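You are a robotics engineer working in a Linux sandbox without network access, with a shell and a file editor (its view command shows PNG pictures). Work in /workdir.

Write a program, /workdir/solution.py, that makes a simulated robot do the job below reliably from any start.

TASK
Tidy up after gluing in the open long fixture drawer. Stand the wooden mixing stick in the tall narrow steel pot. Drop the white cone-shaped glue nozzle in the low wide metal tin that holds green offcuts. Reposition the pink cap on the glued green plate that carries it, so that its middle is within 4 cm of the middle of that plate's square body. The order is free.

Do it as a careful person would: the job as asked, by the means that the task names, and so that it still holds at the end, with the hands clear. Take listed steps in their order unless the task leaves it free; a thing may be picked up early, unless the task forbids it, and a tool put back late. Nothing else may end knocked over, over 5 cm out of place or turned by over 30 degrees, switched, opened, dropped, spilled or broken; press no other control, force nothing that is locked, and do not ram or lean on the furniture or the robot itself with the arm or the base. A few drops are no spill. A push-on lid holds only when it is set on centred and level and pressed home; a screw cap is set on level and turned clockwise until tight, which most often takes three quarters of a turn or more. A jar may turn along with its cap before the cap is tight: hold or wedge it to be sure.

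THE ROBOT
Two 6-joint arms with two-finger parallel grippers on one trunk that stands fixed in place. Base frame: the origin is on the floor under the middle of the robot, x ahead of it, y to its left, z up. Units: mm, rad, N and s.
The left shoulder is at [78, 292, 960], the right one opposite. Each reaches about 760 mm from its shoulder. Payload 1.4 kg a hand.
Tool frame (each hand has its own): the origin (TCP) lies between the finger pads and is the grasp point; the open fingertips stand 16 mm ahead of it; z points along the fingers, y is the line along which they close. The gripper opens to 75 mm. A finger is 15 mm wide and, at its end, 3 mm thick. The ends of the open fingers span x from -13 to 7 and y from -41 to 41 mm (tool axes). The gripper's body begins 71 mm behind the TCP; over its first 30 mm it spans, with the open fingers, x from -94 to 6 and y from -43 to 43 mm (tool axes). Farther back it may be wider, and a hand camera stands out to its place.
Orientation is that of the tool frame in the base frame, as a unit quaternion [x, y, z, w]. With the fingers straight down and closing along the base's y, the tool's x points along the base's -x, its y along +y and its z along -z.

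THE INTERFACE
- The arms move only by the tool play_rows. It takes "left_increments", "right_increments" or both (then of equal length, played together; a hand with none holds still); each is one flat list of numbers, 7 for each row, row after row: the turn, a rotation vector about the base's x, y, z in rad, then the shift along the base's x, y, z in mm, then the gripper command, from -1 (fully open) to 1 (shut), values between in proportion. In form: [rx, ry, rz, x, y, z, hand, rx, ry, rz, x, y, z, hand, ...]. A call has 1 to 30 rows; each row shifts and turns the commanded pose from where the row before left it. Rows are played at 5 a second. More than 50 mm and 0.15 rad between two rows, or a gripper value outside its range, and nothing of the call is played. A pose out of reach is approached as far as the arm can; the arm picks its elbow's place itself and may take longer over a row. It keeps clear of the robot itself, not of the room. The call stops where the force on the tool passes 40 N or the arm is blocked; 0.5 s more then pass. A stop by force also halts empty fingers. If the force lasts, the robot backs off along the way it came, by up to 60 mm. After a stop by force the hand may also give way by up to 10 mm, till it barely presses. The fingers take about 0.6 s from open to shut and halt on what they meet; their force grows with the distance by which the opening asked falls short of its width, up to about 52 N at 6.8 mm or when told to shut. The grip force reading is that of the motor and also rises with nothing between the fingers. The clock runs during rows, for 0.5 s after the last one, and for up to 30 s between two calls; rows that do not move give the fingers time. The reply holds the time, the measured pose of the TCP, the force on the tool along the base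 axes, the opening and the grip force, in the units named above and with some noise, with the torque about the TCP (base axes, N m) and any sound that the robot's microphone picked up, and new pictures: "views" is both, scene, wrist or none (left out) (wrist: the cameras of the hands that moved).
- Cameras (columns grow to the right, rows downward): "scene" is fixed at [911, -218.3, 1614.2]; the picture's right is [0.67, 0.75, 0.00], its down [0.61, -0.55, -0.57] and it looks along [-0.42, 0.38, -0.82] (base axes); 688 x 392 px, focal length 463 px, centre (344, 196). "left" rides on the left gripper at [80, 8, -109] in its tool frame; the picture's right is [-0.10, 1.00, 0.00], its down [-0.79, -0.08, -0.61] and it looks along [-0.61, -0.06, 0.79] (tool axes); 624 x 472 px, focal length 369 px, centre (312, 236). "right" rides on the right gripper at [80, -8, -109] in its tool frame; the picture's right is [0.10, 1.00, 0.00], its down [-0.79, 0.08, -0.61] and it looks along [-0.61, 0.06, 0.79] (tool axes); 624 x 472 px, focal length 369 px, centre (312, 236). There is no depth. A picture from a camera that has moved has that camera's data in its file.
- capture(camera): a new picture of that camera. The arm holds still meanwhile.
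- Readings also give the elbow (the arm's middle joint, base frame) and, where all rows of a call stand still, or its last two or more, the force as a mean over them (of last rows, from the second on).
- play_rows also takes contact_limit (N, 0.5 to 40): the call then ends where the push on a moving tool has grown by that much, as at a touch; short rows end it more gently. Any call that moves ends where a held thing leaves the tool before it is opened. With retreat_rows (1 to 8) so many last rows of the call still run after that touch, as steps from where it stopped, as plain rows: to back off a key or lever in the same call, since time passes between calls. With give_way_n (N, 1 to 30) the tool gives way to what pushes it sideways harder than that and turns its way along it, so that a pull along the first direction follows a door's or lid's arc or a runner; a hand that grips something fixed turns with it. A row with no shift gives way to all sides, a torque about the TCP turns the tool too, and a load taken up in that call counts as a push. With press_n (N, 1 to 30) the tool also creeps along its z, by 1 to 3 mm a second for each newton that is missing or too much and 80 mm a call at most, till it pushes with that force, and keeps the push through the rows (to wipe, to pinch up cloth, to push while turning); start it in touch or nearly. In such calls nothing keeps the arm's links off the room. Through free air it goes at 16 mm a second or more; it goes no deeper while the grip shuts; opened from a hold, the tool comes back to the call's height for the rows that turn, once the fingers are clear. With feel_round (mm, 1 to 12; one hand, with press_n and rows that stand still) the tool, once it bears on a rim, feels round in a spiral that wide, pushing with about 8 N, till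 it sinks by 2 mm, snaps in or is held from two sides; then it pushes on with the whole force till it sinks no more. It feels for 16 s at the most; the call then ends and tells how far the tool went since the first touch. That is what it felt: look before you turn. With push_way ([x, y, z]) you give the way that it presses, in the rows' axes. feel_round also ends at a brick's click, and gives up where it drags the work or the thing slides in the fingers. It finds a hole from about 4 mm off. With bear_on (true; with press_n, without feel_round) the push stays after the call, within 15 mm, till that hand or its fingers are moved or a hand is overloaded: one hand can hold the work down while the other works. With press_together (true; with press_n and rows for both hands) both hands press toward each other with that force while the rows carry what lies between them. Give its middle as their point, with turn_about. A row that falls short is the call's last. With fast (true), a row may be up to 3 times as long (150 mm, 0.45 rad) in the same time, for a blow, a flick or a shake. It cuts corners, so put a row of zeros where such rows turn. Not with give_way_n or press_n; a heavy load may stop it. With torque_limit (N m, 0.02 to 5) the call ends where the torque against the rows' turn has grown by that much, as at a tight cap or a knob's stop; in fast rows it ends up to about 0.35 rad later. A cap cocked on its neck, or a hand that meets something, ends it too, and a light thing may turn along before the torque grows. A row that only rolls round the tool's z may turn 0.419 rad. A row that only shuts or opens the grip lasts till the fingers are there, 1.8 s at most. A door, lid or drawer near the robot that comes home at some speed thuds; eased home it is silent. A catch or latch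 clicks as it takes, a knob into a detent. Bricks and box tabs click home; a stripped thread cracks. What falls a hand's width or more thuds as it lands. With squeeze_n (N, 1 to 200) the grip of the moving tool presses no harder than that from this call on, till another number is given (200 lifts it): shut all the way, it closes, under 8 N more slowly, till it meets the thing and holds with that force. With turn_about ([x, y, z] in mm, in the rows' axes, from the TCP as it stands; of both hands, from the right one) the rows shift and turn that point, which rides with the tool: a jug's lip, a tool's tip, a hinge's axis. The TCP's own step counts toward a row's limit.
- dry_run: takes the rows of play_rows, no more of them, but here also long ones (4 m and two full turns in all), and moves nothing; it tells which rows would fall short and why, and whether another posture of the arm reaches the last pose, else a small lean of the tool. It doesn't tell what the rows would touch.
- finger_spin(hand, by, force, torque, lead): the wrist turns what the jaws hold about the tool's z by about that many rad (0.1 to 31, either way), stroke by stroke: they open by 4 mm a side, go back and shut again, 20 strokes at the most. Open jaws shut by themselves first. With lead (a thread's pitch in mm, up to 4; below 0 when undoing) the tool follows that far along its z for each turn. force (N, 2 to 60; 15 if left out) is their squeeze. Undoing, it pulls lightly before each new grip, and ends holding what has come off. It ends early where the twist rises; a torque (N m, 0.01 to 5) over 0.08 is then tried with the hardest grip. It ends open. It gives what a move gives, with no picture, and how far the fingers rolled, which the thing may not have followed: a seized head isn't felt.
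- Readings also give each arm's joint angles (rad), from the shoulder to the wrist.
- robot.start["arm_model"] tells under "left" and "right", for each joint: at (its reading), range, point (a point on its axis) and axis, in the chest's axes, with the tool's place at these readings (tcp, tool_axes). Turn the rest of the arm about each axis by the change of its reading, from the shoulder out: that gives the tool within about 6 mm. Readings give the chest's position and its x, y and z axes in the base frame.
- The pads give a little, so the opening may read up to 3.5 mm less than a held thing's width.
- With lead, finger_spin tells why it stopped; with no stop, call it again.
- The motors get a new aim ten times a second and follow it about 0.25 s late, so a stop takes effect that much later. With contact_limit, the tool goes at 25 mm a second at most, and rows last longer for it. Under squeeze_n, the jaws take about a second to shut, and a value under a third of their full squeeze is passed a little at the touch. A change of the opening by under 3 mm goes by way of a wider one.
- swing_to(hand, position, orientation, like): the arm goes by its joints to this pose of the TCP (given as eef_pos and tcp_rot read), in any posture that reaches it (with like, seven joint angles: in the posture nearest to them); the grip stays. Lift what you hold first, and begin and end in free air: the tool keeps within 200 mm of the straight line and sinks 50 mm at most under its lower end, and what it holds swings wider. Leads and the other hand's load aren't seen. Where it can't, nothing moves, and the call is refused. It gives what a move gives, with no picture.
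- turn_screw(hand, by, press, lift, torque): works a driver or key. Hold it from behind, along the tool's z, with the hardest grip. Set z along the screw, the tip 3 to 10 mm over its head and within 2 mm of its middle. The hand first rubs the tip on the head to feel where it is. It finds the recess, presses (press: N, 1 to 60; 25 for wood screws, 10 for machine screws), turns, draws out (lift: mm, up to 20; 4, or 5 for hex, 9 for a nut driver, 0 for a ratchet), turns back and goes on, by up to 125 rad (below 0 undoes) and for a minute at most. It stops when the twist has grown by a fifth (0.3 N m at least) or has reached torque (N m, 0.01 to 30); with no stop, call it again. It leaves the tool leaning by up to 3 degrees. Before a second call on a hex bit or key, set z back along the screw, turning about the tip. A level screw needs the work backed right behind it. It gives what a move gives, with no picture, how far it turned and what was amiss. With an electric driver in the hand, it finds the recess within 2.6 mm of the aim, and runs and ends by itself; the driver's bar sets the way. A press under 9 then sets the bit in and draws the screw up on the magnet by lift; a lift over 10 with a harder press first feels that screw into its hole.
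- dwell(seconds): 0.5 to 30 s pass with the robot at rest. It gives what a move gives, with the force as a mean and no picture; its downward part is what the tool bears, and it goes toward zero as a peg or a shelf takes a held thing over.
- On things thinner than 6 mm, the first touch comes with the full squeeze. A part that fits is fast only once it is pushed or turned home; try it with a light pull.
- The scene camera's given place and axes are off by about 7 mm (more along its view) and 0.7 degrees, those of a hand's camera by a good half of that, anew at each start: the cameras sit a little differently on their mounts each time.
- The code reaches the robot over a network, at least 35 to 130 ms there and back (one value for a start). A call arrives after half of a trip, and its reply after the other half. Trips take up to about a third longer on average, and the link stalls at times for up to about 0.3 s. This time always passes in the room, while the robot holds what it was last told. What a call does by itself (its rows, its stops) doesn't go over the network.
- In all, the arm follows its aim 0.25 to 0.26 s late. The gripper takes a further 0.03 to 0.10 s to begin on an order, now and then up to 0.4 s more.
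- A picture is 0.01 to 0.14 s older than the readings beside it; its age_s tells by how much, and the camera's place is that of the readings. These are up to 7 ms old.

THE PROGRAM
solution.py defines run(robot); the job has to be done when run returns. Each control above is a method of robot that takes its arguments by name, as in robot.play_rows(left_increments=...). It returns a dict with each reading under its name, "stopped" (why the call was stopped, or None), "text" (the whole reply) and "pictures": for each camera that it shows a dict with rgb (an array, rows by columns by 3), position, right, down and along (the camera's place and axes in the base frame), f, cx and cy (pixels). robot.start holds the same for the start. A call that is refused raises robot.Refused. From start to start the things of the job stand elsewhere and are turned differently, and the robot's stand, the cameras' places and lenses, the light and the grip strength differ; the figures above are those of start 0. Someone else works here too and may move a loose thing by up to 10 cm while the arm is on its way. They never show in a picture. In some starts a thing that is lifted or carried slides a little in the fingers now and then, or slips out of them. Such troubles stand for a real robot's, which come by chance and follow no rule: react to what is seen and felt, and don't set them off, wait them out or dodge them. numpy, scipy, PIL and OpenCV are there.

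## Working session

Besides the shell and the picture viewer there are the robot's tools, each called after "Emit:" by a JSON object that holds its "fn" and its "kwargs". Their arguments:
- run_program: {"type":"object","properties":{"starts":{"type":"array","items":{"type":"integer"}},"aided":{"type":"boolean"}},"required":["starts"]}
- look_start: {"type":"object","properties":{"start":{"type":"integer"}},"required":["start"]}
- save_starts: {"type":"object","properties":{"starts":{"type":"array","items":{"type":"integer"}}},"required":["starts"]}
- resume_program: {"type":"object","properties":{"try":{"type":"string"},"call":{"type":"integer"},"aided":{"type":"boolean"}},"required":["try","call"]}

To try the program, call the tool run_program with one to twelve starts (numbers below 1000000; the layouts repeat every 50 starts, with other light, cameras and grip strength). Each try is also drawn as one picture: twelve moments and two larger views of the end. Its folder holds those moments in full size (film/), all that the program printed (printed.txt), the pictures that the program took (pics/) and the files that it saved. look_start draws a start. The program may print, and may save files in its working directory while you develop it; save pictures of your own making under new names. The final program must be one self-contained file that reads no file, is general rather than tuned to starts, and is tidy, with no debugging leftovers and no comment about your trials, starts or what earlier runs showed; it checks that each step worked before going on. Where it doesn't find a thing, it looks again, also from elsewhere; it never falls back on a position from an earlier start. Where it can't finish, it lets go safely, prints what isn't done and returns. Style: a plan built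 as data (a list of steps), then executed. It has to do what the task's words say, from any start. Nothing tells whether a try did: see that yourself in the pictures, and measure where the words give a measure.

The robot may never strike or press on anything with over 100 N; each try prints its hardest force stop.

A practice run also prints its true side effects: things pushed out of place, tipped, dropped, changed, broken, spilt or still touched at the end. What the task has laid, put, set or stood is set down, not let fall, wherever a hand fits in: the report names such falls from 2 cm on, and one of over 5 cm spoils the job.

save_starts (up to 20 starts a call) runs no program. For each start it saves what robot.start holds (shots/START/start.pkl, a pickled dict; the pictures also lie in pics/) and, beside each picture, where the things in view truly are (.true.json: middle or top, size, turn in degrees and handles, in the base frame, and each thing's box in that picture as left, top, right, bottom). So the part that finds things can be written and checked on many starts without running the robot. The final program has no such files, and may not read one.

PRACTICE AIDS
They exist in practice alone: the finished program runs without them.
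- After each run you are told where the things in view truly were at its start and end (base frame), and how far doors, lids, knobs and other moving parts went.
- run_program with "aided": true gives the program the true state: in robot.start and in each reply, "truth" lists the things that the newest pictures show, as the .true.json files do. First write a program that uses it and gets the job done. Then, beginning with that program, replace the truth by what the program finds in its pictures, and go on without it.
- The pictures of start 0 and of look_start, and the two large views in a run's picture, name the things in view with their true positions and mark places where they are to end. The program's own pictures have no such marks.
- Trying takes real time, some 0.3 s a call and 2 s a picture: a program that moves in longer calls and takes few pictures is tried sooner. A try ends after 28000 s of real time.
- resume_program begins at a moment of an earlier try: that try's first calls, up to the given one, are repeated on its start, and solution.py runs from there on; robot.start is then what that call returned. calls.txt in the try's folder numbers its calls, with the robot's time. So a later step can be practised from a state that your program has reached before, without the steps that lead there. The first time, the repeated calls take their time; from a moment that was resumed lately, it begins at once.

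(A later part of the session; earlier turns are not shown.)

```bash
cd /workdir && ls && wc -l src/*.py && cat build.sh && cat src/a_head.py
```

```text
__pycache__
build.sh
dev
pics
runs
shots
solution.py
src
start0
  119 src/a_head.py
  229 src/b_view.py
  281 src/c_arm.py
  265 src/d_things.py
  241 src/e_bench.py
  361 src/f_errands.py
   48 src/g_plan.py
  104 src/z_dev.py
 1648 total
#!/bin/bash
cd /workdir
if [ "$1" = final ]; then cat src/[a-y]_*.py > solution.py; else cat src/[a-z]_*.py > solution.py; fi
python -m py_compile solution.py && wc -l solution.py
"""Tidies the long fixture drawer: nozzle into the tin, cap to the plate's middle, stick into the pot.

All places are in the drawer's frame: the origin lies on the room's floor under the middle of the square
body of the plate that carries the cap, x points into the machine, y along the drawer, z up (mm, rad).
"""
import itertools
from collections import namedtuple
from functools import cached_property

import cv2
import numpy as np
from scipy.ndimage import gaussian_filter1d, maximum_filter1d, minimum_filter1d, uniform_filter1d
from scipy.spatial.transform import Rotation

UP = np.array([0.0, 0.0, 1.0])

# The fixture.
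FLOOR_Z, PLATE_Z = 760.0, 802.0
PLATES = [np.array([(-111, 122.5), (111.5, 122.5), (111.5, -122.5), (-72, -122.5), (-72, -200), (-111, -200)]),
          np.array([(-111, 215), (-111, 537), (-72, 537), (-72, 460), (111.5, 460), (111.5, 215)])]
NUB = np.array([0.0, 9.0])
OVERHEAD = np.array([[(63, -760, 866), (93, 600, 896)],      # cross bar
                     [(63, -175, 896), (93, -145, 1700)],    # post
                     [(93, -40, 870), (110, 50, 940)]])      # block on the bar
BLOCKS = np.array([[(-146, y, 760), (-100, y + 24, 798)] for y in (-111, 100, 213, 424)], float)
PINS = np.array([[(x - 5, y - 5, PLATE_Z), (x + 5, y + 5, PLATE_Z + 10)] for x, y in (NUB, (-22, -110), (94, -110), (94, 99))])
PANELS = np.array([[(-329, -238, 700), (-323, 537, 866)],     # the drawer's clear front
                   [(61, -760, 866), (93, 600, 1700)]])       # the machine's face, from the cross bar up
GROUND = np.array([[(-323, -230, 700), (160, 530, FLOOR_Z)],   # the drawer's floor, the plates and a tab
                   [(-111, -122, 790), (111, 122, PLATE_Z)],
                   [(-111, 215, 790), (111, 537, PLATE_Z)],
                   [(-111, -200, 797), (-72, -122, PLATE_Z)]])
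FITTINGS = np.concatenate([OVERHEAD, BLOCKS, PINS, PANELS])
FURNITURE = np.concatenate([FITTINGS, GROUND])
RAIL_X = -261.0


class Trouble(Exception):
    """A step did not go as it should."""


class NoRoom(Trouble):
    """A move was not begun for want of room."""


# ---------------------------------------------------------------- geometry

def unit(v):
    return v / np.maximum(np.linalg.norm(v, axis=-1, keepdims=True), 1e-9)


def dot(a, b):
    return (a * b).sum(-1)


def length(v):
    return np.linalg.norm(v, axis=-1)


def vec(*parts):
    return np.stack(np.broadcast_arrays(*parts), -1).astype(float)


def heading(angle):
    return vec(np.cos(angle), np.sin(angle), 0)


def turn(rotvec):
    rotvec = np.asarray(rotvec, float)
    return Rotation.from_rotvec(rotvec.reshape(-1, 3)).as_matrix().reshape(rotvec.shape + (3,))


def turn_between(first, second):
    """The rotation vector that takes the first axes to the second."""
    both = second @ np.swapaxes(first, -1, -2)
    return Rotation.from_matrix(both.reshape(-1, 3, 3)).as_rotvec().reshape(both.shape[:-1])


def apply(axes, v):
    return (axes @ np.asarray(v, float)[..., None])[..., 0]


def unapply(axes, v):
    return apply(np.swapaxes(axes, -1, -2), v)


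def frames(z, y):
    """Axes with this z, and y as near as can be to the given one."""
    z, y = np.broadcast_arrays(unit(z), y)
    y = unit(y - z * dot(y, z)[..., None])
    return np.stack([np.cross(y, z), y, z], -1)


def combinations(*values):
    return np.stack(np.meshgrid(*values, indexing="ij"), -1).reshape(-1, len(values)).astype(float)


def batches(items, size):
    return [items[first:first + size] for first in range(0, len(items), size)]


def ground_at(places):
    """The height of what lies under these places in the drawer."""
    x, y = places[..., 0], places[..., 1]
    on_body = (abs(x) < 111) & ((abs(y) < 122) | (abs(y - 337) < 122))
    on_tab = (abs(x + 91.5) < 19.5) & ((abs(y + 161) < 40) | (abs(y - 498) < 40))
    return np.where(on_body | on_tab, PLATE_Z, FLOOR_Z)


def box_distance(points, boxes):
    nearest = np.full(points.shape[:-1], np.inf, np.float32)
    x, y, z = np.moveaxis(points, -1, 0).astype(np.float32)
    for middle, half in zip(boxes.mean(1).astype(np.float32), (np.diff(boxes, axis=1)[:, 0] / 2).astype(np.float32)):
        a, b, c = abs(x - middle[0]) - half[0], abs(y - middle[1]) - half[1], abs(z - middle[2]) - half[2]
        outside = np.sqrt(np.maximum(a, 0) ** 2 + np.maximum(b, 0) ** 2 + np.maximum(c, 0) ** 2)
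        nearest = np.minimum(nearest, outside + np.minimum(np.maximum(a, np.maximum(b, c)), 0))
    return nearest
```

```bash
cd /workdir && cat src/f_errands.py
```

```text
# ---------------------------------------------------------------- the three parts of the job

def lowest_tip(places, axes, opening):
    corners = both_fingers(TIP_CORNERS, opening + 5)
    return places[:, 2] + (axes[:, 2] @ corners.T).min(-1)


def slanted(bearing, tilt, side):
    """The axes of a tool that points down and toward the bearing, and closes level."""
    ahead = heading(bearing)
    return frames(ahead * np.sin(tilt)[:, None] - UP * np.cos(tilt)[:, None], side * np.cross(UP, ahead))


def poses_for(hold, middles, thing_axes):
    """The tool's places and axes, all round each of these poses of a thing held so, and the pose that each is for."""
    which, spin = np.divmod(np.arange(24 * len(middles)), 24)
    axes = frames(thing_axes[which], [0.6, 0.8, 0.01]) @ turn(UP * spin[:, None] * np.pi / 12) @ frames(hold[1], [0, 1, 0]).T
    return middles[which] - axes @ hold[0], axes, which


class Errand:
    """Picks up one thing and puts it where it belongs."""
    title, opening, release, widths, squeeze = "", OPEN, OPEN, (0, OPEN), 20
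    topples = 0.0     # how far the thing may move once it is let go
    slide = 0.0       # how far the open fingers go level, on to the thing and off it
    blind = 0.0       # the cost of a put in which the scene camera cannot see the thing swing between the pads

    def __init__(self, bench, thing, vessel=None):
        self.bench, self.thing, self.vessel, self.tried = bench, thing, vessel, False

    def grasps(self):
        """The tool's places and axes, the ways back from there, the costs, and the thing's axis for each grasp."""
        raise NotImplementedError

    def rests(self):
        """The middles and axes that the thing may be let go at, the ways back from there, and the costs."""
        raise NotImplementedError

    def is_in_place(self):
        raise NotImplementedError

    def is_done(self):
        return self.thing.taken_from and not self.bench.held and (not self.vessel or self.vessel.found) and self.is_in_place()

    def slid_back(self, places, axes):
        return places - self.slide * (unit(axes[..., 2] * [1, 1, 0]) - 0.08 * UP)

    def rate_paths(self, places, axes, costs, opening, load=NO_LOAD, touched=None):
        """Adds to the costs for little room along each path of poses; also gives the joints at each path's end."""
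        joints, room = self.bench.arm.solve(places, axes)
        room, gaps = room.min(0), np.full(len(costs), -1.0)
        for part in batches(np.flatnonzero((room > 0) & (costs < np.inf)), 300):
            gaps[part] = self.bench.gaps(joints[:, part], opening, load, [self.thing, touched]).min(0)
        costs = costs + 25 * np.exp(-gaps.clip(0) / 4) + 15 * np.exp(-room.clip(0) / 10)
        return np.where(gaps > 0, costs, np.inf), joints[-1]

    def rate(self, places, axes, ways, costs, opening):
        """Rates the ways between each of these places and the place before it."""
        path = [*np.linspace(self.slid_back(places, axes), places, int(self.slide / 10), endpoint=False),
                *np.linspace(places, places + ways, 4)]
        return self.rate_paths(np.array(path), axes, costs, opening)

    def best_put(self, hold, joints, stay=1.5):
        """The cost, the tool's place and axes, and the way back for putting down what is held so."""
        middles, thing_axes, ways, costs = self.rests()
        places, axes, which = poses_for(hold, middles, thing_axes)
        facing = abs(dot(unit(places + ways[which] - self.bench.scene_camera[0]), axes[..., 1]))
        costs, before = self.rate(places, axes, ways[which], costs[which] + self.blind * (1 - ramp(facing, 0.3, 0.55)), self.release)
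        costs = costs + stay * length(before - joints)
        best = costs.argmin()
        return costs[best], places[best], axes[best], ways[which[best]]

    def best_grasp(self, stay):
        """The grasp that is easiest together with its put; stay weighs the way from where the arm is."""
        places, axes, ways, costs, thing_axes = self.grasps()
        costs, before = self.rate(places, axes, ways, costs, self.opening)
        costs = costs + stay * length(before - self.bench.arm.wanted)
        costs[costs < np.inf] += 30 * np.exp(-self.bench.free_gaps(before[costs < np.inf]) / 5)
        best, puts = (np.inf,), {}
        for index in np.argsort(costs):
            if costs[index] >= best[0]:
                break
            hold = (self.thing.middle - places[index]) @ axes[index] * [1, 0, 1], unit(thing_axes[index] @ axes[index] * [1, 0, 1])
            key = (*np.round(hold[1], 1), round(hold[0] @ hold[1] / 5))
            if key not in puts:
                puts[key] = self.best_put(hold, before[index])[0]
            if costs[index] + puts[key] < best[0]:
                best = costs[index] + puts[key], places[index], axes[index], ways[index], hold
        if best[0] == np.inf:
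            raise NoRoom(f"there is no room to take the {self.thing.name} and put it down")
        return best[1:]

    def come_before(self, choose, target):
        """Goes to the start of the chosen way in, and looks there, until the target is known to be in its place
        and the choice made anew begins where the hand is."""
        bench, arm = self.bench, self.bench.arm
        choice, unmoved = choose(False), []
        for _ in range(6):
            place, axes, way = choice[:3]
            bench.travel(arm.solve(place + way, axes)[0])
            bench.look()
            self.check_grip()
            gone = {thing: thing.middle for thing in bench.missing(target) if thing not in unmoved}
            if gone:
                bench.survey(gone)
                unmoved += [thing for thing, middle in gone.items() if length(thing.middle - middle) < 6]
            choice = choose(not gone)
            place, axes, way = choice[:3]
            here, turned = arm.pose()
            if not gone and length(place + way - here) < 25 and length(turn_between(turned, axes)) < 0.2:
                arm.line(place + way, axes, 10)
                bench.way_out = place + way, axes
                return choice
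        raise Trouble(f"the hand does not get into place for the {self.thing.name}")

    def fills_grip(self):
        return self.widths[0] < self.bench.arm.opening < self.widths[1]

    def check_grip(self):
        if self.bench.held and not self.fills_grip():
            raise Trouble(f"the {self.thing.name} is not in the hand")

    def go_in(self, place, axes, way):
        self.bench.arm.line(place + 14 * unit(way), axes, 10)
        self.bench.arm.settle(1.7)
        self.bench.arm.line(place, axes, 4)

    def pick_up(self):
        bench, arm = self.bench, self.bench.arm
        place, axes, way, hold = self.come_before(lambda stay: self.best_grasp(40 if stay else 1), self.thing)
        arm.set_grip(self.opening, 2)
        self.thing.handled = True
        entry = self.slid_back(place, axes)
        self.go_in(entry, axes, place + way - entry)
        if self.slide:
            arm.settle(2.5, tries=2)
            arm.line(place, axes, 6)
        arm.settle(2.5, tries=2)
        arm.set_grip(0, 6, squeeze_n=self.squeeze)
        bench.held, bench.hold = self.thing, hold
        self.check_grip()
        self.thing.taken_from = place, axes, way
        arm.line(place + 22 * UP, axes, 6)
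        bench.back_out()
        self.check_grip()

    def choose_put(self, stay):
        cost, *put = self.best_put(self.bench.hold, self.bench.arm.wanted, 40 if stay else 1.5)
        if cost == np.inf:
            raise NoRoom(f"there is no room to put the {self.thing.name} down")
        return put

    def let_go_at(self, place, axes, way):
        bench, arm = self.bench, self.bench.arm
        self.go_in(place, axes, way)
        self.check_grip()
        self.thing.place_at(place + axes @ bench.hold[0], axes @ bench.hold[1], self.topples)
        arm.open_to(self.release)
        bench.held = None
        if self.slide:
            arm.line(self.slid_back(place, axes), axes, 6)
            bench.way_out = self.slid_back(place, axes) + UP * way[2], axes
        bench.back_out()
        arm.set_grip(0, 6, squeeze_n=self.squeeze)
        if self.fills_grip():
            bench.held = self.thing
            raise Trouble(f"the {self.thing.name} has stayed in the hand")
        arm.set_grip(OPEN, 4)

    def take_up(self):
        bench = self.bench
        if bench.held not in (None, self.thing):
            raise Trouble(f"the hand still holds the {bench.held.name}")
        sought = [thing for thing in (self.vessel, self.thing) if thing in bench.loose_things() and (self.tried or not thing.found)]
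        self.tried = True
        if sought:
            bench.survey(sought)
        if not bench.held:
            self.pick_up()

    def carry_out(self):
        self.take_up()
        self.let_go_at(*self.come_before(self.choose_put, self.vessel))

    def recover(self):
        """After trouble: leaves the tight place, and opens a hand that has lost its load."""
        bench, arm = self.bench, self.bench.arm
        if bench.held is self.thing and not self.fills_grip():
            bench.held = None
            arm.open_to(min(max(self.opening, arm.opening + 6), OPEN))
        bench.back_out()
        if not bench.held:
            arm.open_to(OPEN)

    def give_up(self):
        """Sets a thing that is still held down where it was taken."""
        if self.bench.held is self.thing:
            place, axes, way = self.thing.taken_from
            self.bench.travel(self.bench.arm.solve(place + way, axes)[0])
            self.bench.way_out = place + way, axes
            self.let_go_at(place + 2 * UP, axes, way)


class RodErrand(Errand):
    """Grips a rod across, at station along its axis. The lower fingertip, opened to tip_opening, keeps tip_gap above
    the ground, unless it has to brush the ground to reach least_depth past the rod's axis."""
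    station, ends, tip_gap, tip_opening, least_depth = 0.0, [1], 0.0, 0.0, 0.0
    in_vessel = 0.0   # the match that shows the rod in its vessel

    def grasps(self):
        end, side, tilt, lean = combinations(self.ends, [-1, 1], np.radians(np.arange(-30, 61, 10)),
                                             np.radians(np.arange(-40, 41, 5))).T[..., None]
        axis = end * self.thing.axis
        level = unit(axis * [1, 1, 0])
        axes = turn(level * lean) @ frames(np.sin(tilt) * level - np.cos(tilt) * UP, side * np.cross(UP, level))
        gripped = self.thing.middle + self.station * axis
        places, inward = gripped - axes @ PAD, apply(turn(level * lean), -UP)
        ground = np.where(gripped[:, 2] > PLATE_Z, np.maximum(ground_at(gripped), ground_at(self.thing.middle)), FLOOR_Z)
        rise = (ground + self.tip_gap - lowest_tip(places, axes, self.tip_opening)).clip(0) / -inward[:, 2]
        brush = (rise + self.least_depth - (unapply(axes, inward) @ (TIP_CORNERS - PAD).T).max(-1)).clip(0)
        costs = (25 * lean ** 2 + 3 * tilt ** 2)[:, 0] + 0.15 * brush ** 2
        return places - inward * (rise - brush)[:, None], axes, 65 * unit(UP - axes[..., 2]), costs, axis

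    def is_in_vessel(self, trials, steps, inside):
        """Whether the rod shows in one of these poses in the vessel, from one side or another."""
        bench, views = self.bench, []
        self.thing.stowed = True
        for _ in range(3):
            bench.look_at(self.vessel.middle + UP * self.vessel.height / 2, views)
            views.append(bench.views[0])
            if self.vessel in bench.missing():
                bench.survey([self.vessel])
                views = bench.views[:1]
            bench.shade(views + bench.views[1:])
            match, middle, axis = self.thing.best_of(views + bench.views[1:], trials, steps, inside, self.thing.slack + 0.5)
            if match >= self.in_vessel:
                self.thing.place_at(middle, axis, self.topples / 3)
                return True
        self.thing.stowed = False
        return False


class DropNozzle(RodErrand):
    title, opening, release, widths = "drop the glue nozzle in the tin", 38.0, 36.0, (12, 26)
    station, tip_gap, tip_opening, least_depth, in_vessel = -36.5, 3.0, 38.0, 5.0, 0.12

    def rests(self):
        bearing, pitch = combinations(np.radians(np.arange(0, 360, 15)), np.radians([40, 50, 60])).T
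        axis = heading(bearing) * np.cos(pitch)[:, None] - UP * np.sin(pitch)[:, None]
        tip = self.vessel.middle * [1, 1, 0] + 30 * heading(bearing) + (FLOOR_Z + 9) * UP
        lane = tip[:, None] + apply(turn(UP * bearing[:, None])[:, None], combinations([-16, -11, -6], [-5, 0, 5], [8, 18]))
        offcuts = np.min([np.where(view.seen(view.pixel(lane), length(lane - view.place)) > 0.5, view.at(view.near_green, lane), 1)
                          for view in self.vessel.views], 0)
        return tip - self.thing.half * axis, axis, np.tile(62 * UP, (len(pitch), 1)), 12 * (pitch - 0.7) + 12 * offcuts.mean(1)

    def is_in_place(self):
        def inside(trials):
            pitch = trials[:, 4:].clip(-0.75, 0.75)
            play = 50 - self.thing.half * np.cos(pitch)
            offset = trials[:, :2] / np.maximum(length(trials[:, :2])[:, None] / play, 1)
            height = FLOOR_Z + 3 + self.thing.half * abs(np.sin(pitch)) + trials[:, 2:3].clip(0, 16)
            return np.c_[self.vessel.middle[:2] + offset, height], heading(trials[:, 3]) * np.cos(pitch) - UP * np.sin(pitch)

        trials = combinations(range(-16, 17, 4), range(-16, 17, 4), [2, 8, 14],
                              np.radians(np.arange(0, 360, 8)), np.radians(np.arange(-40, 41, 10)))
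        return self.is_in_vessel(trials, [4, 4, 4, 0.1, 0.1], inside)


class StandStick(RodErrand):
    title, opening, release, widths = "stand the mixing stick in the pot", 26.0, 45.0, (3, 13)
    station, ends, tip_gap, tip_opening, least_depth, in_vessel = -42.0, [-1, 1], -1.5, 8.0, 3.5, 0.25
    topples, blind = 45.0, 12.0

    def rests(self):
        bearing, lean = np.r_[[(0, 0)], combinations(np.radians(np.arange(0, 360, 45)), np.radians([9, 18]))].T
        axis = heading(bearing) * np.sin(lean)[:, None] - UP * np.cos(lean)[:, None]
        foot = self.vessel.middle + axis * (FLOOR_Z + 6 - self.vessel.middle[2]) / axis[:, 2:]
        return foot - self.thing.half * axis, axis, -92 * axis, 40 * lean ** 2

    def is_in_place(self):
        def inside(trials):
            foot, mouth = (part / np.maximum(length(part) / 24, 1)[:, None] for part in np.split(trials, 2, 1))
            axis = unit(np.c_[foot - mouth, np.full(len(foot), 6 - self.vessel.height)])
            return np.c_[self.vessel.middle[:2] + foot, np.full(len(foot), FLOOR_Z + 6)] - self.thing.half * axis, axis

        return self.is_in_vessel(combinations(*[np.arange(-24, 25, 4)] * 4), [4] * 4, inside)


class CentreCap(Errand):
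    title, widths, slide = "set the pink cap on the plate's middle", (62, 74.3), 50.0
    near = 33.0   # from the plate's middle: the 40 mm that are asked, less the doubt of the measure
    kinds = np.array([(0, 5, 0), (9, 5, 4), (2, 13.5, 6)])

    def grasps(self):
        """The fingers may stop short of the cap's middle to be in reach, or keep high to pass over the nub, at some risk."""
        bearing, side, tilt, kind = combinations(np.radians(np.arange(-75, 121, 5)), [-1, 1], np.radians(np.r_[5:50:5, 50:76:2]),
                                                 range(len(self.kinds))).T
        short, high, risk = self.kinds[kind.astype(int)].T
        ahead, axes = heading(bearing), slanted(bearing, tilt, side[:, None])
        places = self.thing.middle - axes @ (PAD * [1, 1, 0]) - (short * np.sin(tilt))[:, None] * ahead
        places[:, 2] += ground_at(self.thing.middle) + high - lowest_tip(places, axes, OPEN)
        return places, axes, 45 * UP - self.slide * ahead, 4 * (tilt - 0.5) ** 2 + risk, np.tile(UP, (len(tilt), 1))

    def rests(self):
        spots = NUB + combinations([-17, -9, 0, 9], [-12, -4, 4])
        middles, axes = self.thing.lying(spots)
        gaps = np.min([np.full(len(spots), 99)] + [thing.distance(middles) - self.thing.radius for thing in self.bench.loose_things()
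                                                   if thing is not self.thing and thing.middle is not None], 0)
        costs = np.where(gaps > 4, 0.1 * length(spots) + 0.1 * length(spots - NUB), np.inf)
        return middles + UP, axes, np.tile(36 * UP, (len(spots), 1)), costs

    def is_in_place(self):
        bench = self.bench
        bench.look_at(UP * PLATE_Z)
        bench.shade(bench.views)
        return bench.find(self.thing, bench.views) and length(self.thing.middle[:2]) < self.near


class SweepCap(StandStick):
    """Where the cap stands beyond the fingers' reach, the stick's free end goes behind it and sweeps it nearer."""
    title, stroke = "sweep the pink cap within reach", 60.0

    def is_done(self):
        cap, errand = self.bench.cap, CentreCap(self.bench, self.bench.cap)
        return not cap.found or length(cap.middle[:2]) < errand.near or errand.rate(*errand.grasps()[:4], OPEN)[0].min() < 25

    def best_put(self, hold, joints, stay=1.5):
        """The best stroke, in the form of a put, and the poses along it; the cost includes that of the later put in the pot."""
        cap, shares = self.bench.cap, np.linspace(0, 1, 4)[:, None, None]
        bearing, curve, slope = combinations(np.radians(np.arange(45, 91, 7.5)), np.radians([0, 15, 30, 45]), np.radians([10, 16, 22])).T
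        curves = UP * curve[:, None] * shares
        push = np.cross(UP, heading(bearing))
        caps = cap.middle - 12 * push + (self.stroke + 12) * shares * apply(turn(curves / 2), push)
        axis = heading(bearing) * np.cos(slope)[:, None] - UP * np.sin(slope)[:, None]
        places, axes, which = poses_for(hold, caps[0] + UP - (cap.radius + 3) * push + (20 - self.thing.half) * axis, axis)
        ways, turns = 15 * UP - 80 * axis[which], turn(curves[:, which])
        stroke = caps[:, which] + apply(turns, places - caps[0, which])
        stroke, turned = np.r_[stroke, stroke[-1:] + 40 * UP], np.r_[turns, turns[-1:]] @ axes
        costs = np.where(caps[-1, :, 1] < 104, 0.3 * length(caps[-1, :, :2] - [-50, 60]), np.inf)[which]
        costs, before = self.rate_paths(np.r_[stroke[::-1], np.linspace(places, places + ways, 4)], np.r_[turned[::-1], [axes] * 4],
                                        costs, self.tip_opening, self.thing.balls(*hold), cap)
        costs = costs + stay * length(before - joints) + super().best_put(hold, joints, 0)[0]
        best = costs.argmin()
        return costs[best], places[best], axes[best], ways[best], list(zip(stroke[1:, best], turned[1:, best]))

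    def carry_out(self):
        bench = self.bench
        if self.is_done():
            return
        if self.thing.stowed:
            raise Trouble("the stick is no longer at hand")
        self.take_up()
        place, axes, way, stroke = self.come_before(self.choose_put, bench.cap)
        self.go_in(place, axes, way)
        bench.way_out = stroke[-1]
        for pose in stroke[:-1]:
            bench.arm.line(*pose, 6)
        bench.back_out()
        bench.survey([bench.cap])
```

```bash
cd /workdir && cat src/e_bench.py src/g_plan.py
```

```text
# ---------------------------------------------------------------- the work place

TRUNK = np.array([[(-200, -380, 0), (120, 380, 1020)]], float)
PARKING = np.array([230.0, -330.0, 1026.0])
SURVEY = np.array([(-130, -90, 790), (-130, 160, 790), (-150, 20, 780), (-140, 300, 790), (-20, 0, 800), (-200, -120, 770)], float)


class Bench:
    """The drawer with what is known to lie in it, and the left arm that looks and travels there."""

    def __init__(self, robot):
        self.robot, self.chance = robot, np.random.default_rng(0)
        self.things = self.pot, self.tin, self.cap, self.stick, self.nozzle = Pot(), Tin(), Cap(), Stick(), Nozzle()
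        self.arm = self.idle_arm = self.scene_camera = None
        self.hands = {side: read_pose(robot.start, side)[0] for side in ("left", "right")}
        self.held = self.hold = self.way_out = None
        self.views = []

    def shift_hand(self, side, target, **options):
        """Takes an open hand straight to a place in the base frame, high above the work."""
        rows = int(length(target - self.hands[side]) / 25) + 1
        reply = self.robot.play_rows(**{side + "_increments": [0, 0, 0, *(target - self.hands[side]) / rows, -1] * rows}, **options)
        self.hands[side] = read_pose(reply, side)[0]
        return reply

    def has_room(self):
        return self.hands["right"][1] < PARKING[1] + 130

    def make_room(self):
        """Parks the right hand beside the work."""
        if not self.has_room():
            self.shift_hand("right", PARKING)

    def find_drawer(self):
        """Fixes the drawer's frame and the scene camera in it; between tries the left hand gets out of the picture."""
        home = read_pose(self.robot.start, "left")[0]
        for place, strict in ((home, True), (PARKING * [1, -1, 1], True), (home, False)):
            reply = self.shift_hand("left", place, views="scene")
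            found = find_drawer(reply["pictures"]["scene"], strict)
            if found:
                self.arm, self.idle_arm = (Arm(self.robot, side, *found[:2], reply) for side in ("left", "right"))
                self.scene_camera = found[2:]
                self.views = [self.scene_view(reply)]
                for thing in self.things:
                    self.find(thing, self.views)
                return
        raise Trouble("the drawer with its green plates is not to be seen")

    # Room to move.

    def distance(self, points, without=(), boxes=FURNITURE):
        in_base = points @ self.arm.axes.T + self.arm.origin
        other_hand = length(in_base - self.hands["right"] - 120 * UP) - 170
        found = [box_distance(points, boxes), box_distance(in_base, TRUNK), other_hand]
        return np.min(found + [thing.distance(points) - thing.vague for thing in self.things
                               if thing.middle is not None and thing is not self.held and thing not in without], 0)

    def gaps(self, joints, opening, load=NO_LOAD, without=(), tip_boxes=FITTINGS):
        """The least gap of the arm and its load at these joints; the fingertips may come down to the ground."""
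        middles, radii = self.arm.balls(joints, opening, np.r_[both_fingers(TIP_BALLS, opening), load])
        tips, rest = np.split(middles, [2 * len(TIP_BALLS)], -2)
        return (np.concatenate([self.distance(tips, without, tip_boxes), self.distance(rest, without)], -1) - radii).min(-1)

    def free_gaps(self, joints):
        """The gaps of the arm as it is now, clear of the ground, and with its load, which may swing a little."""
        load = self.held.balls(*self.hold) if self.held else NO_LOAD
        load = np.c_[load[:, :3], load[:, 3] + 0.15 * length(load[:, :3] - PAD)]
        return self.gaps(joints, self.arm.opening, load, tip_boxes=FURNITURE)

    @property
    def margin(self):
        return 18.0 if self.arm.fits >= 2 else 40.0

    def travel(self, goal):
        """Goes to these joint readings by the shortest of many routes that keeps the margin, and settles there."""
        arm, count = self.arm, 900
        ends = np.array([arm.wanted, goal])
        boldness = np.linspace(0, 1, count)[:, None, None] ** 0.6
        shares = np.sort(self.chance.uniform(-0.3, 1.3, (count, 2, 1)).clip(0, 1), 1)
        places, axes = arm.pose(ends[0] + shares * (ends[1] - ends[0]))
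        places = places + boldness * self.chance.normal([-25, 0, 70], [45, 45, 40], (count, 2, 3))
        vias, room = arm.solve(places, turn(boldness * self.chance.normal(0, 0.2, (count, 2, 3))) @ axes)
        routes = np.concatenate([np.repeat(ends[None, :1], count, 0), vias, np.repeat(ends[None, 1:], count, 0)], 1)
        routes = routes[room.min(1) >= min(arm.solve(*arm.pose(ends))[1].min() - 3, 5)]
        effort = length(np.diff(arm.pose(routes)[0], axis=1)).sum(1) + 60 * length(np.diff(routes, axis=1)).sum(1)
        routes, end_gaps, best = routes[np.argsort(effort)], self.free_gaps(ends), (-np.inf, None)
        for batch in batches(routes, 30):
            joints = np.moveaxis(np.linspace(batch[:, :-1], batch[:, 1:], 14), 0, 2).reshape(len(batch), -1, 6)
            from_ends = length(arm.pose(joints)[0][:, :, None] - arm.pose(ends)[0])
            spare = (self.free_gaps(joints) - np.minimum((end_gaps - 2 + 0.1 * from_ends).min(-1), self.margin)).min(1)
            first = np.minimum(spare, 0).argmax()
            best = max(best, (spare[first], batch[first]), key=lambda pair: pair[0])
            if best[0] >= 0:
                break
        if best[0] < -7:
            raise NoRoom("there is no clear way for the arm")
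        arm.follow(best[1][1:], 18 if self.held else 28)
        arm.settle(3)

    def back_out(self):
        """Leaves a tight place by the way it came."""
        if self.way_out:
            way_out, self.way_out = self.way_out, None
            self.arm.line(*way_out, 10)

    def withdraw(self):
        self.look_at(SURVEY[2], least_gap=75)

    def is_clear(self):
        return not self.held and self.free_gaps(self.arm.joints) > 40

    # Looking.

    def scene_view(self, reply):
        view = View(reply["pictures"]["scene"], *self.scene_camera)
        hide_overhead(view)
        for arm in (self.arm, self.idle_arm):
            view.hide_balls(*arm.balls(arm.joints, arm.opening))
        return view

    def look(self):
        """Takes a picture with the hand's camera and one with the scene camera."""
        reply = self.arm.hold_still(1, views="both")
        self.views = [self.arm.see(reply["pictures"][self.arm.side], empty=not self.held), self.scene_view(reply)]
        if self.held:
            self.measure_hold()
            load = self.held.balls(self.held.middle, self.held.axis)
            for view in self.views:
                view.hide_balls(load[:, :3], load[:, 3] + 4)

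    def look_at(self, target, earlier=(), least_gap=0):
        """Looks at a place from close above it, with the plates' edges in the picture, and unlike the earlier views."""
        arm, count = self.arm, 12000
        axes = frames(self.chance.normal(-UP, [0.45, 0.45, 0], (count, 3)), heading(self.chance.uniform(0, 7, count)))
        sight = apply(axes @ arm.lens_axes, unit(self.chance.uniform([-0.25, -0.35, 1], [0.25, -0.12, 1], (count, 3))))
        far = self.chance.uniform(190, 360, count)
        eyes = target - sight * far[:, None]
        joints, room = arm.solve(eyes - axes @ arm.lens_place, axes)
        keep = (room > 15) & (sight[:, 2] < -0.6)
        axes, sight, far, eyes, joints = axes[keep], sight[keep], far[keep], eyes[keep], joints[keep]
        points, along, _ = plate_edges(self.views[0])
        local = (points - eyes[:, None]) @ (axes @ arm.lens_axes)
        right, down = abs(local[..., 0]) / local[..., 2].clip(1), local[..., 1] / local[..., 2].clip(1)
        shown = (down > -0.58) & (right < 0.75) & ((down < -0.1) | ((right < 0.2) & (down < 0.25)))
        shown = shown * ramp(unit(eyes[:, None] - points)[..., 2], 0.35, 0.6)
        cost = far / 150 + 2.5 * sight[:, 2] + 0.25 * length(joints - arm.wanted)
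        worth, enough = (1.5, 20) if arm.fits >= 2 else (6, 55)
        cost -= worth * np.sqrt(np.minimum(shown @ abs(along[:, :2]) / enough, 1).prod(-1))
        cost += 3 * (self.distance(np.linspace(eyes, target + 50 * unit(eyes - target), 8)).min(0) < 10)
        for view in earlier:
            cost += 1.2 * (1 - ramp(length(eyes - view.place), 0, 130))
            cost += 1.0 * (1 - ramp(length(turn_between(view.axes, axes @ arm.lens_axes)), 0, 1.1))
        cost += 100 * (self.free_gaps(joints) < max(self.margin + 8, least_gap))
        if not len(cost) or cost.min() > 50:
            raise NoRoom("there is no room to look from")
        self.travel(joints[cost.argmin()])
        self.look()

    def shade(self, views):
        for view in views:
            view.shade([vessel for vessel in (self.pot, self.tin) if vessel.middle is not None])

    def find(self, thing, views):
        """Searches the whole drawer for a thing; tells whether it was found."""
        match, middle, axis = thing.search(views)
        thing.hunch = middle if match > 0.5 * thing.faint else None
        if match >= thing.sure:
            thing.place_at(middle, axis)
            thing.views = views
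        return match >= thing.sure

    def loose_things(self):
        return [thing for thing in self.things if thing is not self.held and not thing.stowed]

    def missing(self, target=None):
        """Follows the things in the newest pictures, and returns those that are no longer in their places.
        The target counts as missing unless the pictures show it there."""
        gone = []
        self.shade(self.views)
        for thing in self.loose_things():
            if not thing.found:
                continue
            seen = [thing.share_seen(view) for view in self.views]
            match, middle, axis = thing.search_nearby(self.views)
            if match >= thing.sure and seen[0] > 0.5:
                thing.place_at(middle, axis)
            elif thing is target and (match < thing.faint or length(middle - thing.middle) > 10):
                gone.append(thing)
            elif match < thing.faint and max(seen) > 0.7:
                gone.append(thing)
        return gone

    def survey(self, sought=None):
        """Looks over the drawer, and in between at the likeliest places, until the hand's camera has seen
        these things, or else all."""
        targets, views = itertools.cycle(SURVEY), []
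        first, sought = int(bool(sought)), list(sought or self.loose_things())
        for count in range(first, 18):
            hunches = [thing.hunch for thing in sought if thing.hunch is not None]
            follow = hunches and count % 3 and self.arm.fits >= 2
            try:
                self.look_at(hunches[count % len(hunches)] if follow else next(targets), views)
            except NoRoom:
                continue
            views = self.views[:1] + views[:3]
            sound = [view for view in views if view.support or self.arm.fits >= 4]
            for thing in list(sought) if self.arm.fits >= 3 else []:
                self.shade(sound + self.views[1:])
                if self.find(thing, sound + self.views[1:]) and sum(map(thing.share_seen, sound)) > 1.1:
                    sought.remove(thing)
            if not sought:
                return
        for thing in sought:
            thing.found = False
        raise Trouble("not found: " + ", ".join(thing.name for thing in sought))

    def measure_hold(self):
        """Notes that a held rod has slid or swung between the pads, where the scene camera clearly shows so."""
        (place, axes), (middle, axis), thing, view = self.arm.pose(), self.hold, self.held, self.views[1]

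        def slipped(trials):
            swing = turn(vec(0, trials[:, 2], 0))
            slid = middle - PAD + trials[:, :1] * axis + trials[:, 1:2] * np.cross(axis, [0, 1, 0])
            return place + (apply(swing, slid) + PAD) @ axes.T, apply(swing, axis) @ axes.T

        def showing(middle, axis):
            about = middle + combinations(*[range(-4, 5, 2)] * 3)
            return thing.evidence(view, about, np.tile(axis, (len(about), 1)), thing.slack + 0.5)[0].max()

        thing.place_at(place + axes @ middle, axes @ axis)
        expected = showing(thing.middle, thing.axis)
        plain = thing is self.stick and abs(unit(place - view.place) @ axes[:, 1]) > 0.45
        if isinstance(thing, Rod) and (plain or expected < 0.35) and thing.share_seen(view) > 0.4:
            steps = np.array([3, 1.5, 0.05])
            trials = combinations(range(-5, 6), range(-3, 4), range(-24, 25)) * steps
            match, *found = thing.best_of([view], trials, steps, slipped, thing.slack + 0.5, lambda trials: 0.006 * length(trials / steps))
            if match > thing.faint and showing(*found) > expected + (0.05 if plain else 0.3):
                thing.place_at(*found)
                self.hold = (thing.middle - place) @ axes, thing.axis @ axes


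# ---------------------------------------------------------------- the plan

Step = namedtuple("Step", "title action check needed recover give_up", defaults=(False, None, None))
TRIES, ROUNDS = 4, 2


def make_plan(bench):
    errands = [DropNozzle(bench, bench.nozzle, bench.tin), CentreCap(bench, bench.cap),
               SweepCap(bench, bench.stick, bench.pot), StandStick(bench, bench.stick, bench.pot)]
    return [Step("park the right hand", bench.make_room, bench.has_room, needed=True),
            Step("find the drawer", bench.find_drawer, lambda: bench.arm is not None, needed=True),
            Step("survey the drawer", bench.survey, lambda: bench.arm.fits >= 3, needed=True),
            *(Step(errand.title, errand.carry_out, errand.is_done, False, errand.recover, errand.give_up) for errand in errands),
            Step("take the hand away", bench.withdraw, bench.is_clear)]


def perform(step, troubles):
    """Tries a step until its check holds, and tells whether it does."""
    def attempt(part):
        try:
            return part() if part else None
        except troubles as trouble:
            print(f"{step.title}: {trouble}")
            if part is not step.recover:
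                attempt(step.recover)

    for _ in range(TRIES):
        attempt(step.action)
        if attempt(step.check):
            return True
    attempt(step.give_up)
    return False


def run(robot):
    plan = make_plan(Bench(robot))
    left = list(plan)
    for _ in range(ROUNDS):
        for step in list(left):
            if perform(step, (Trouble, robot.Refused, ValueError)):
                left.remove(step)
            elif step.needed:
                break
        if not left:
            print("all done")
            return
        left = [step for step in plan if step in left or step is plan[-1]]
    print("not done:", "; ".join(step.title for step in left[:-1]) or left[0].title)
```

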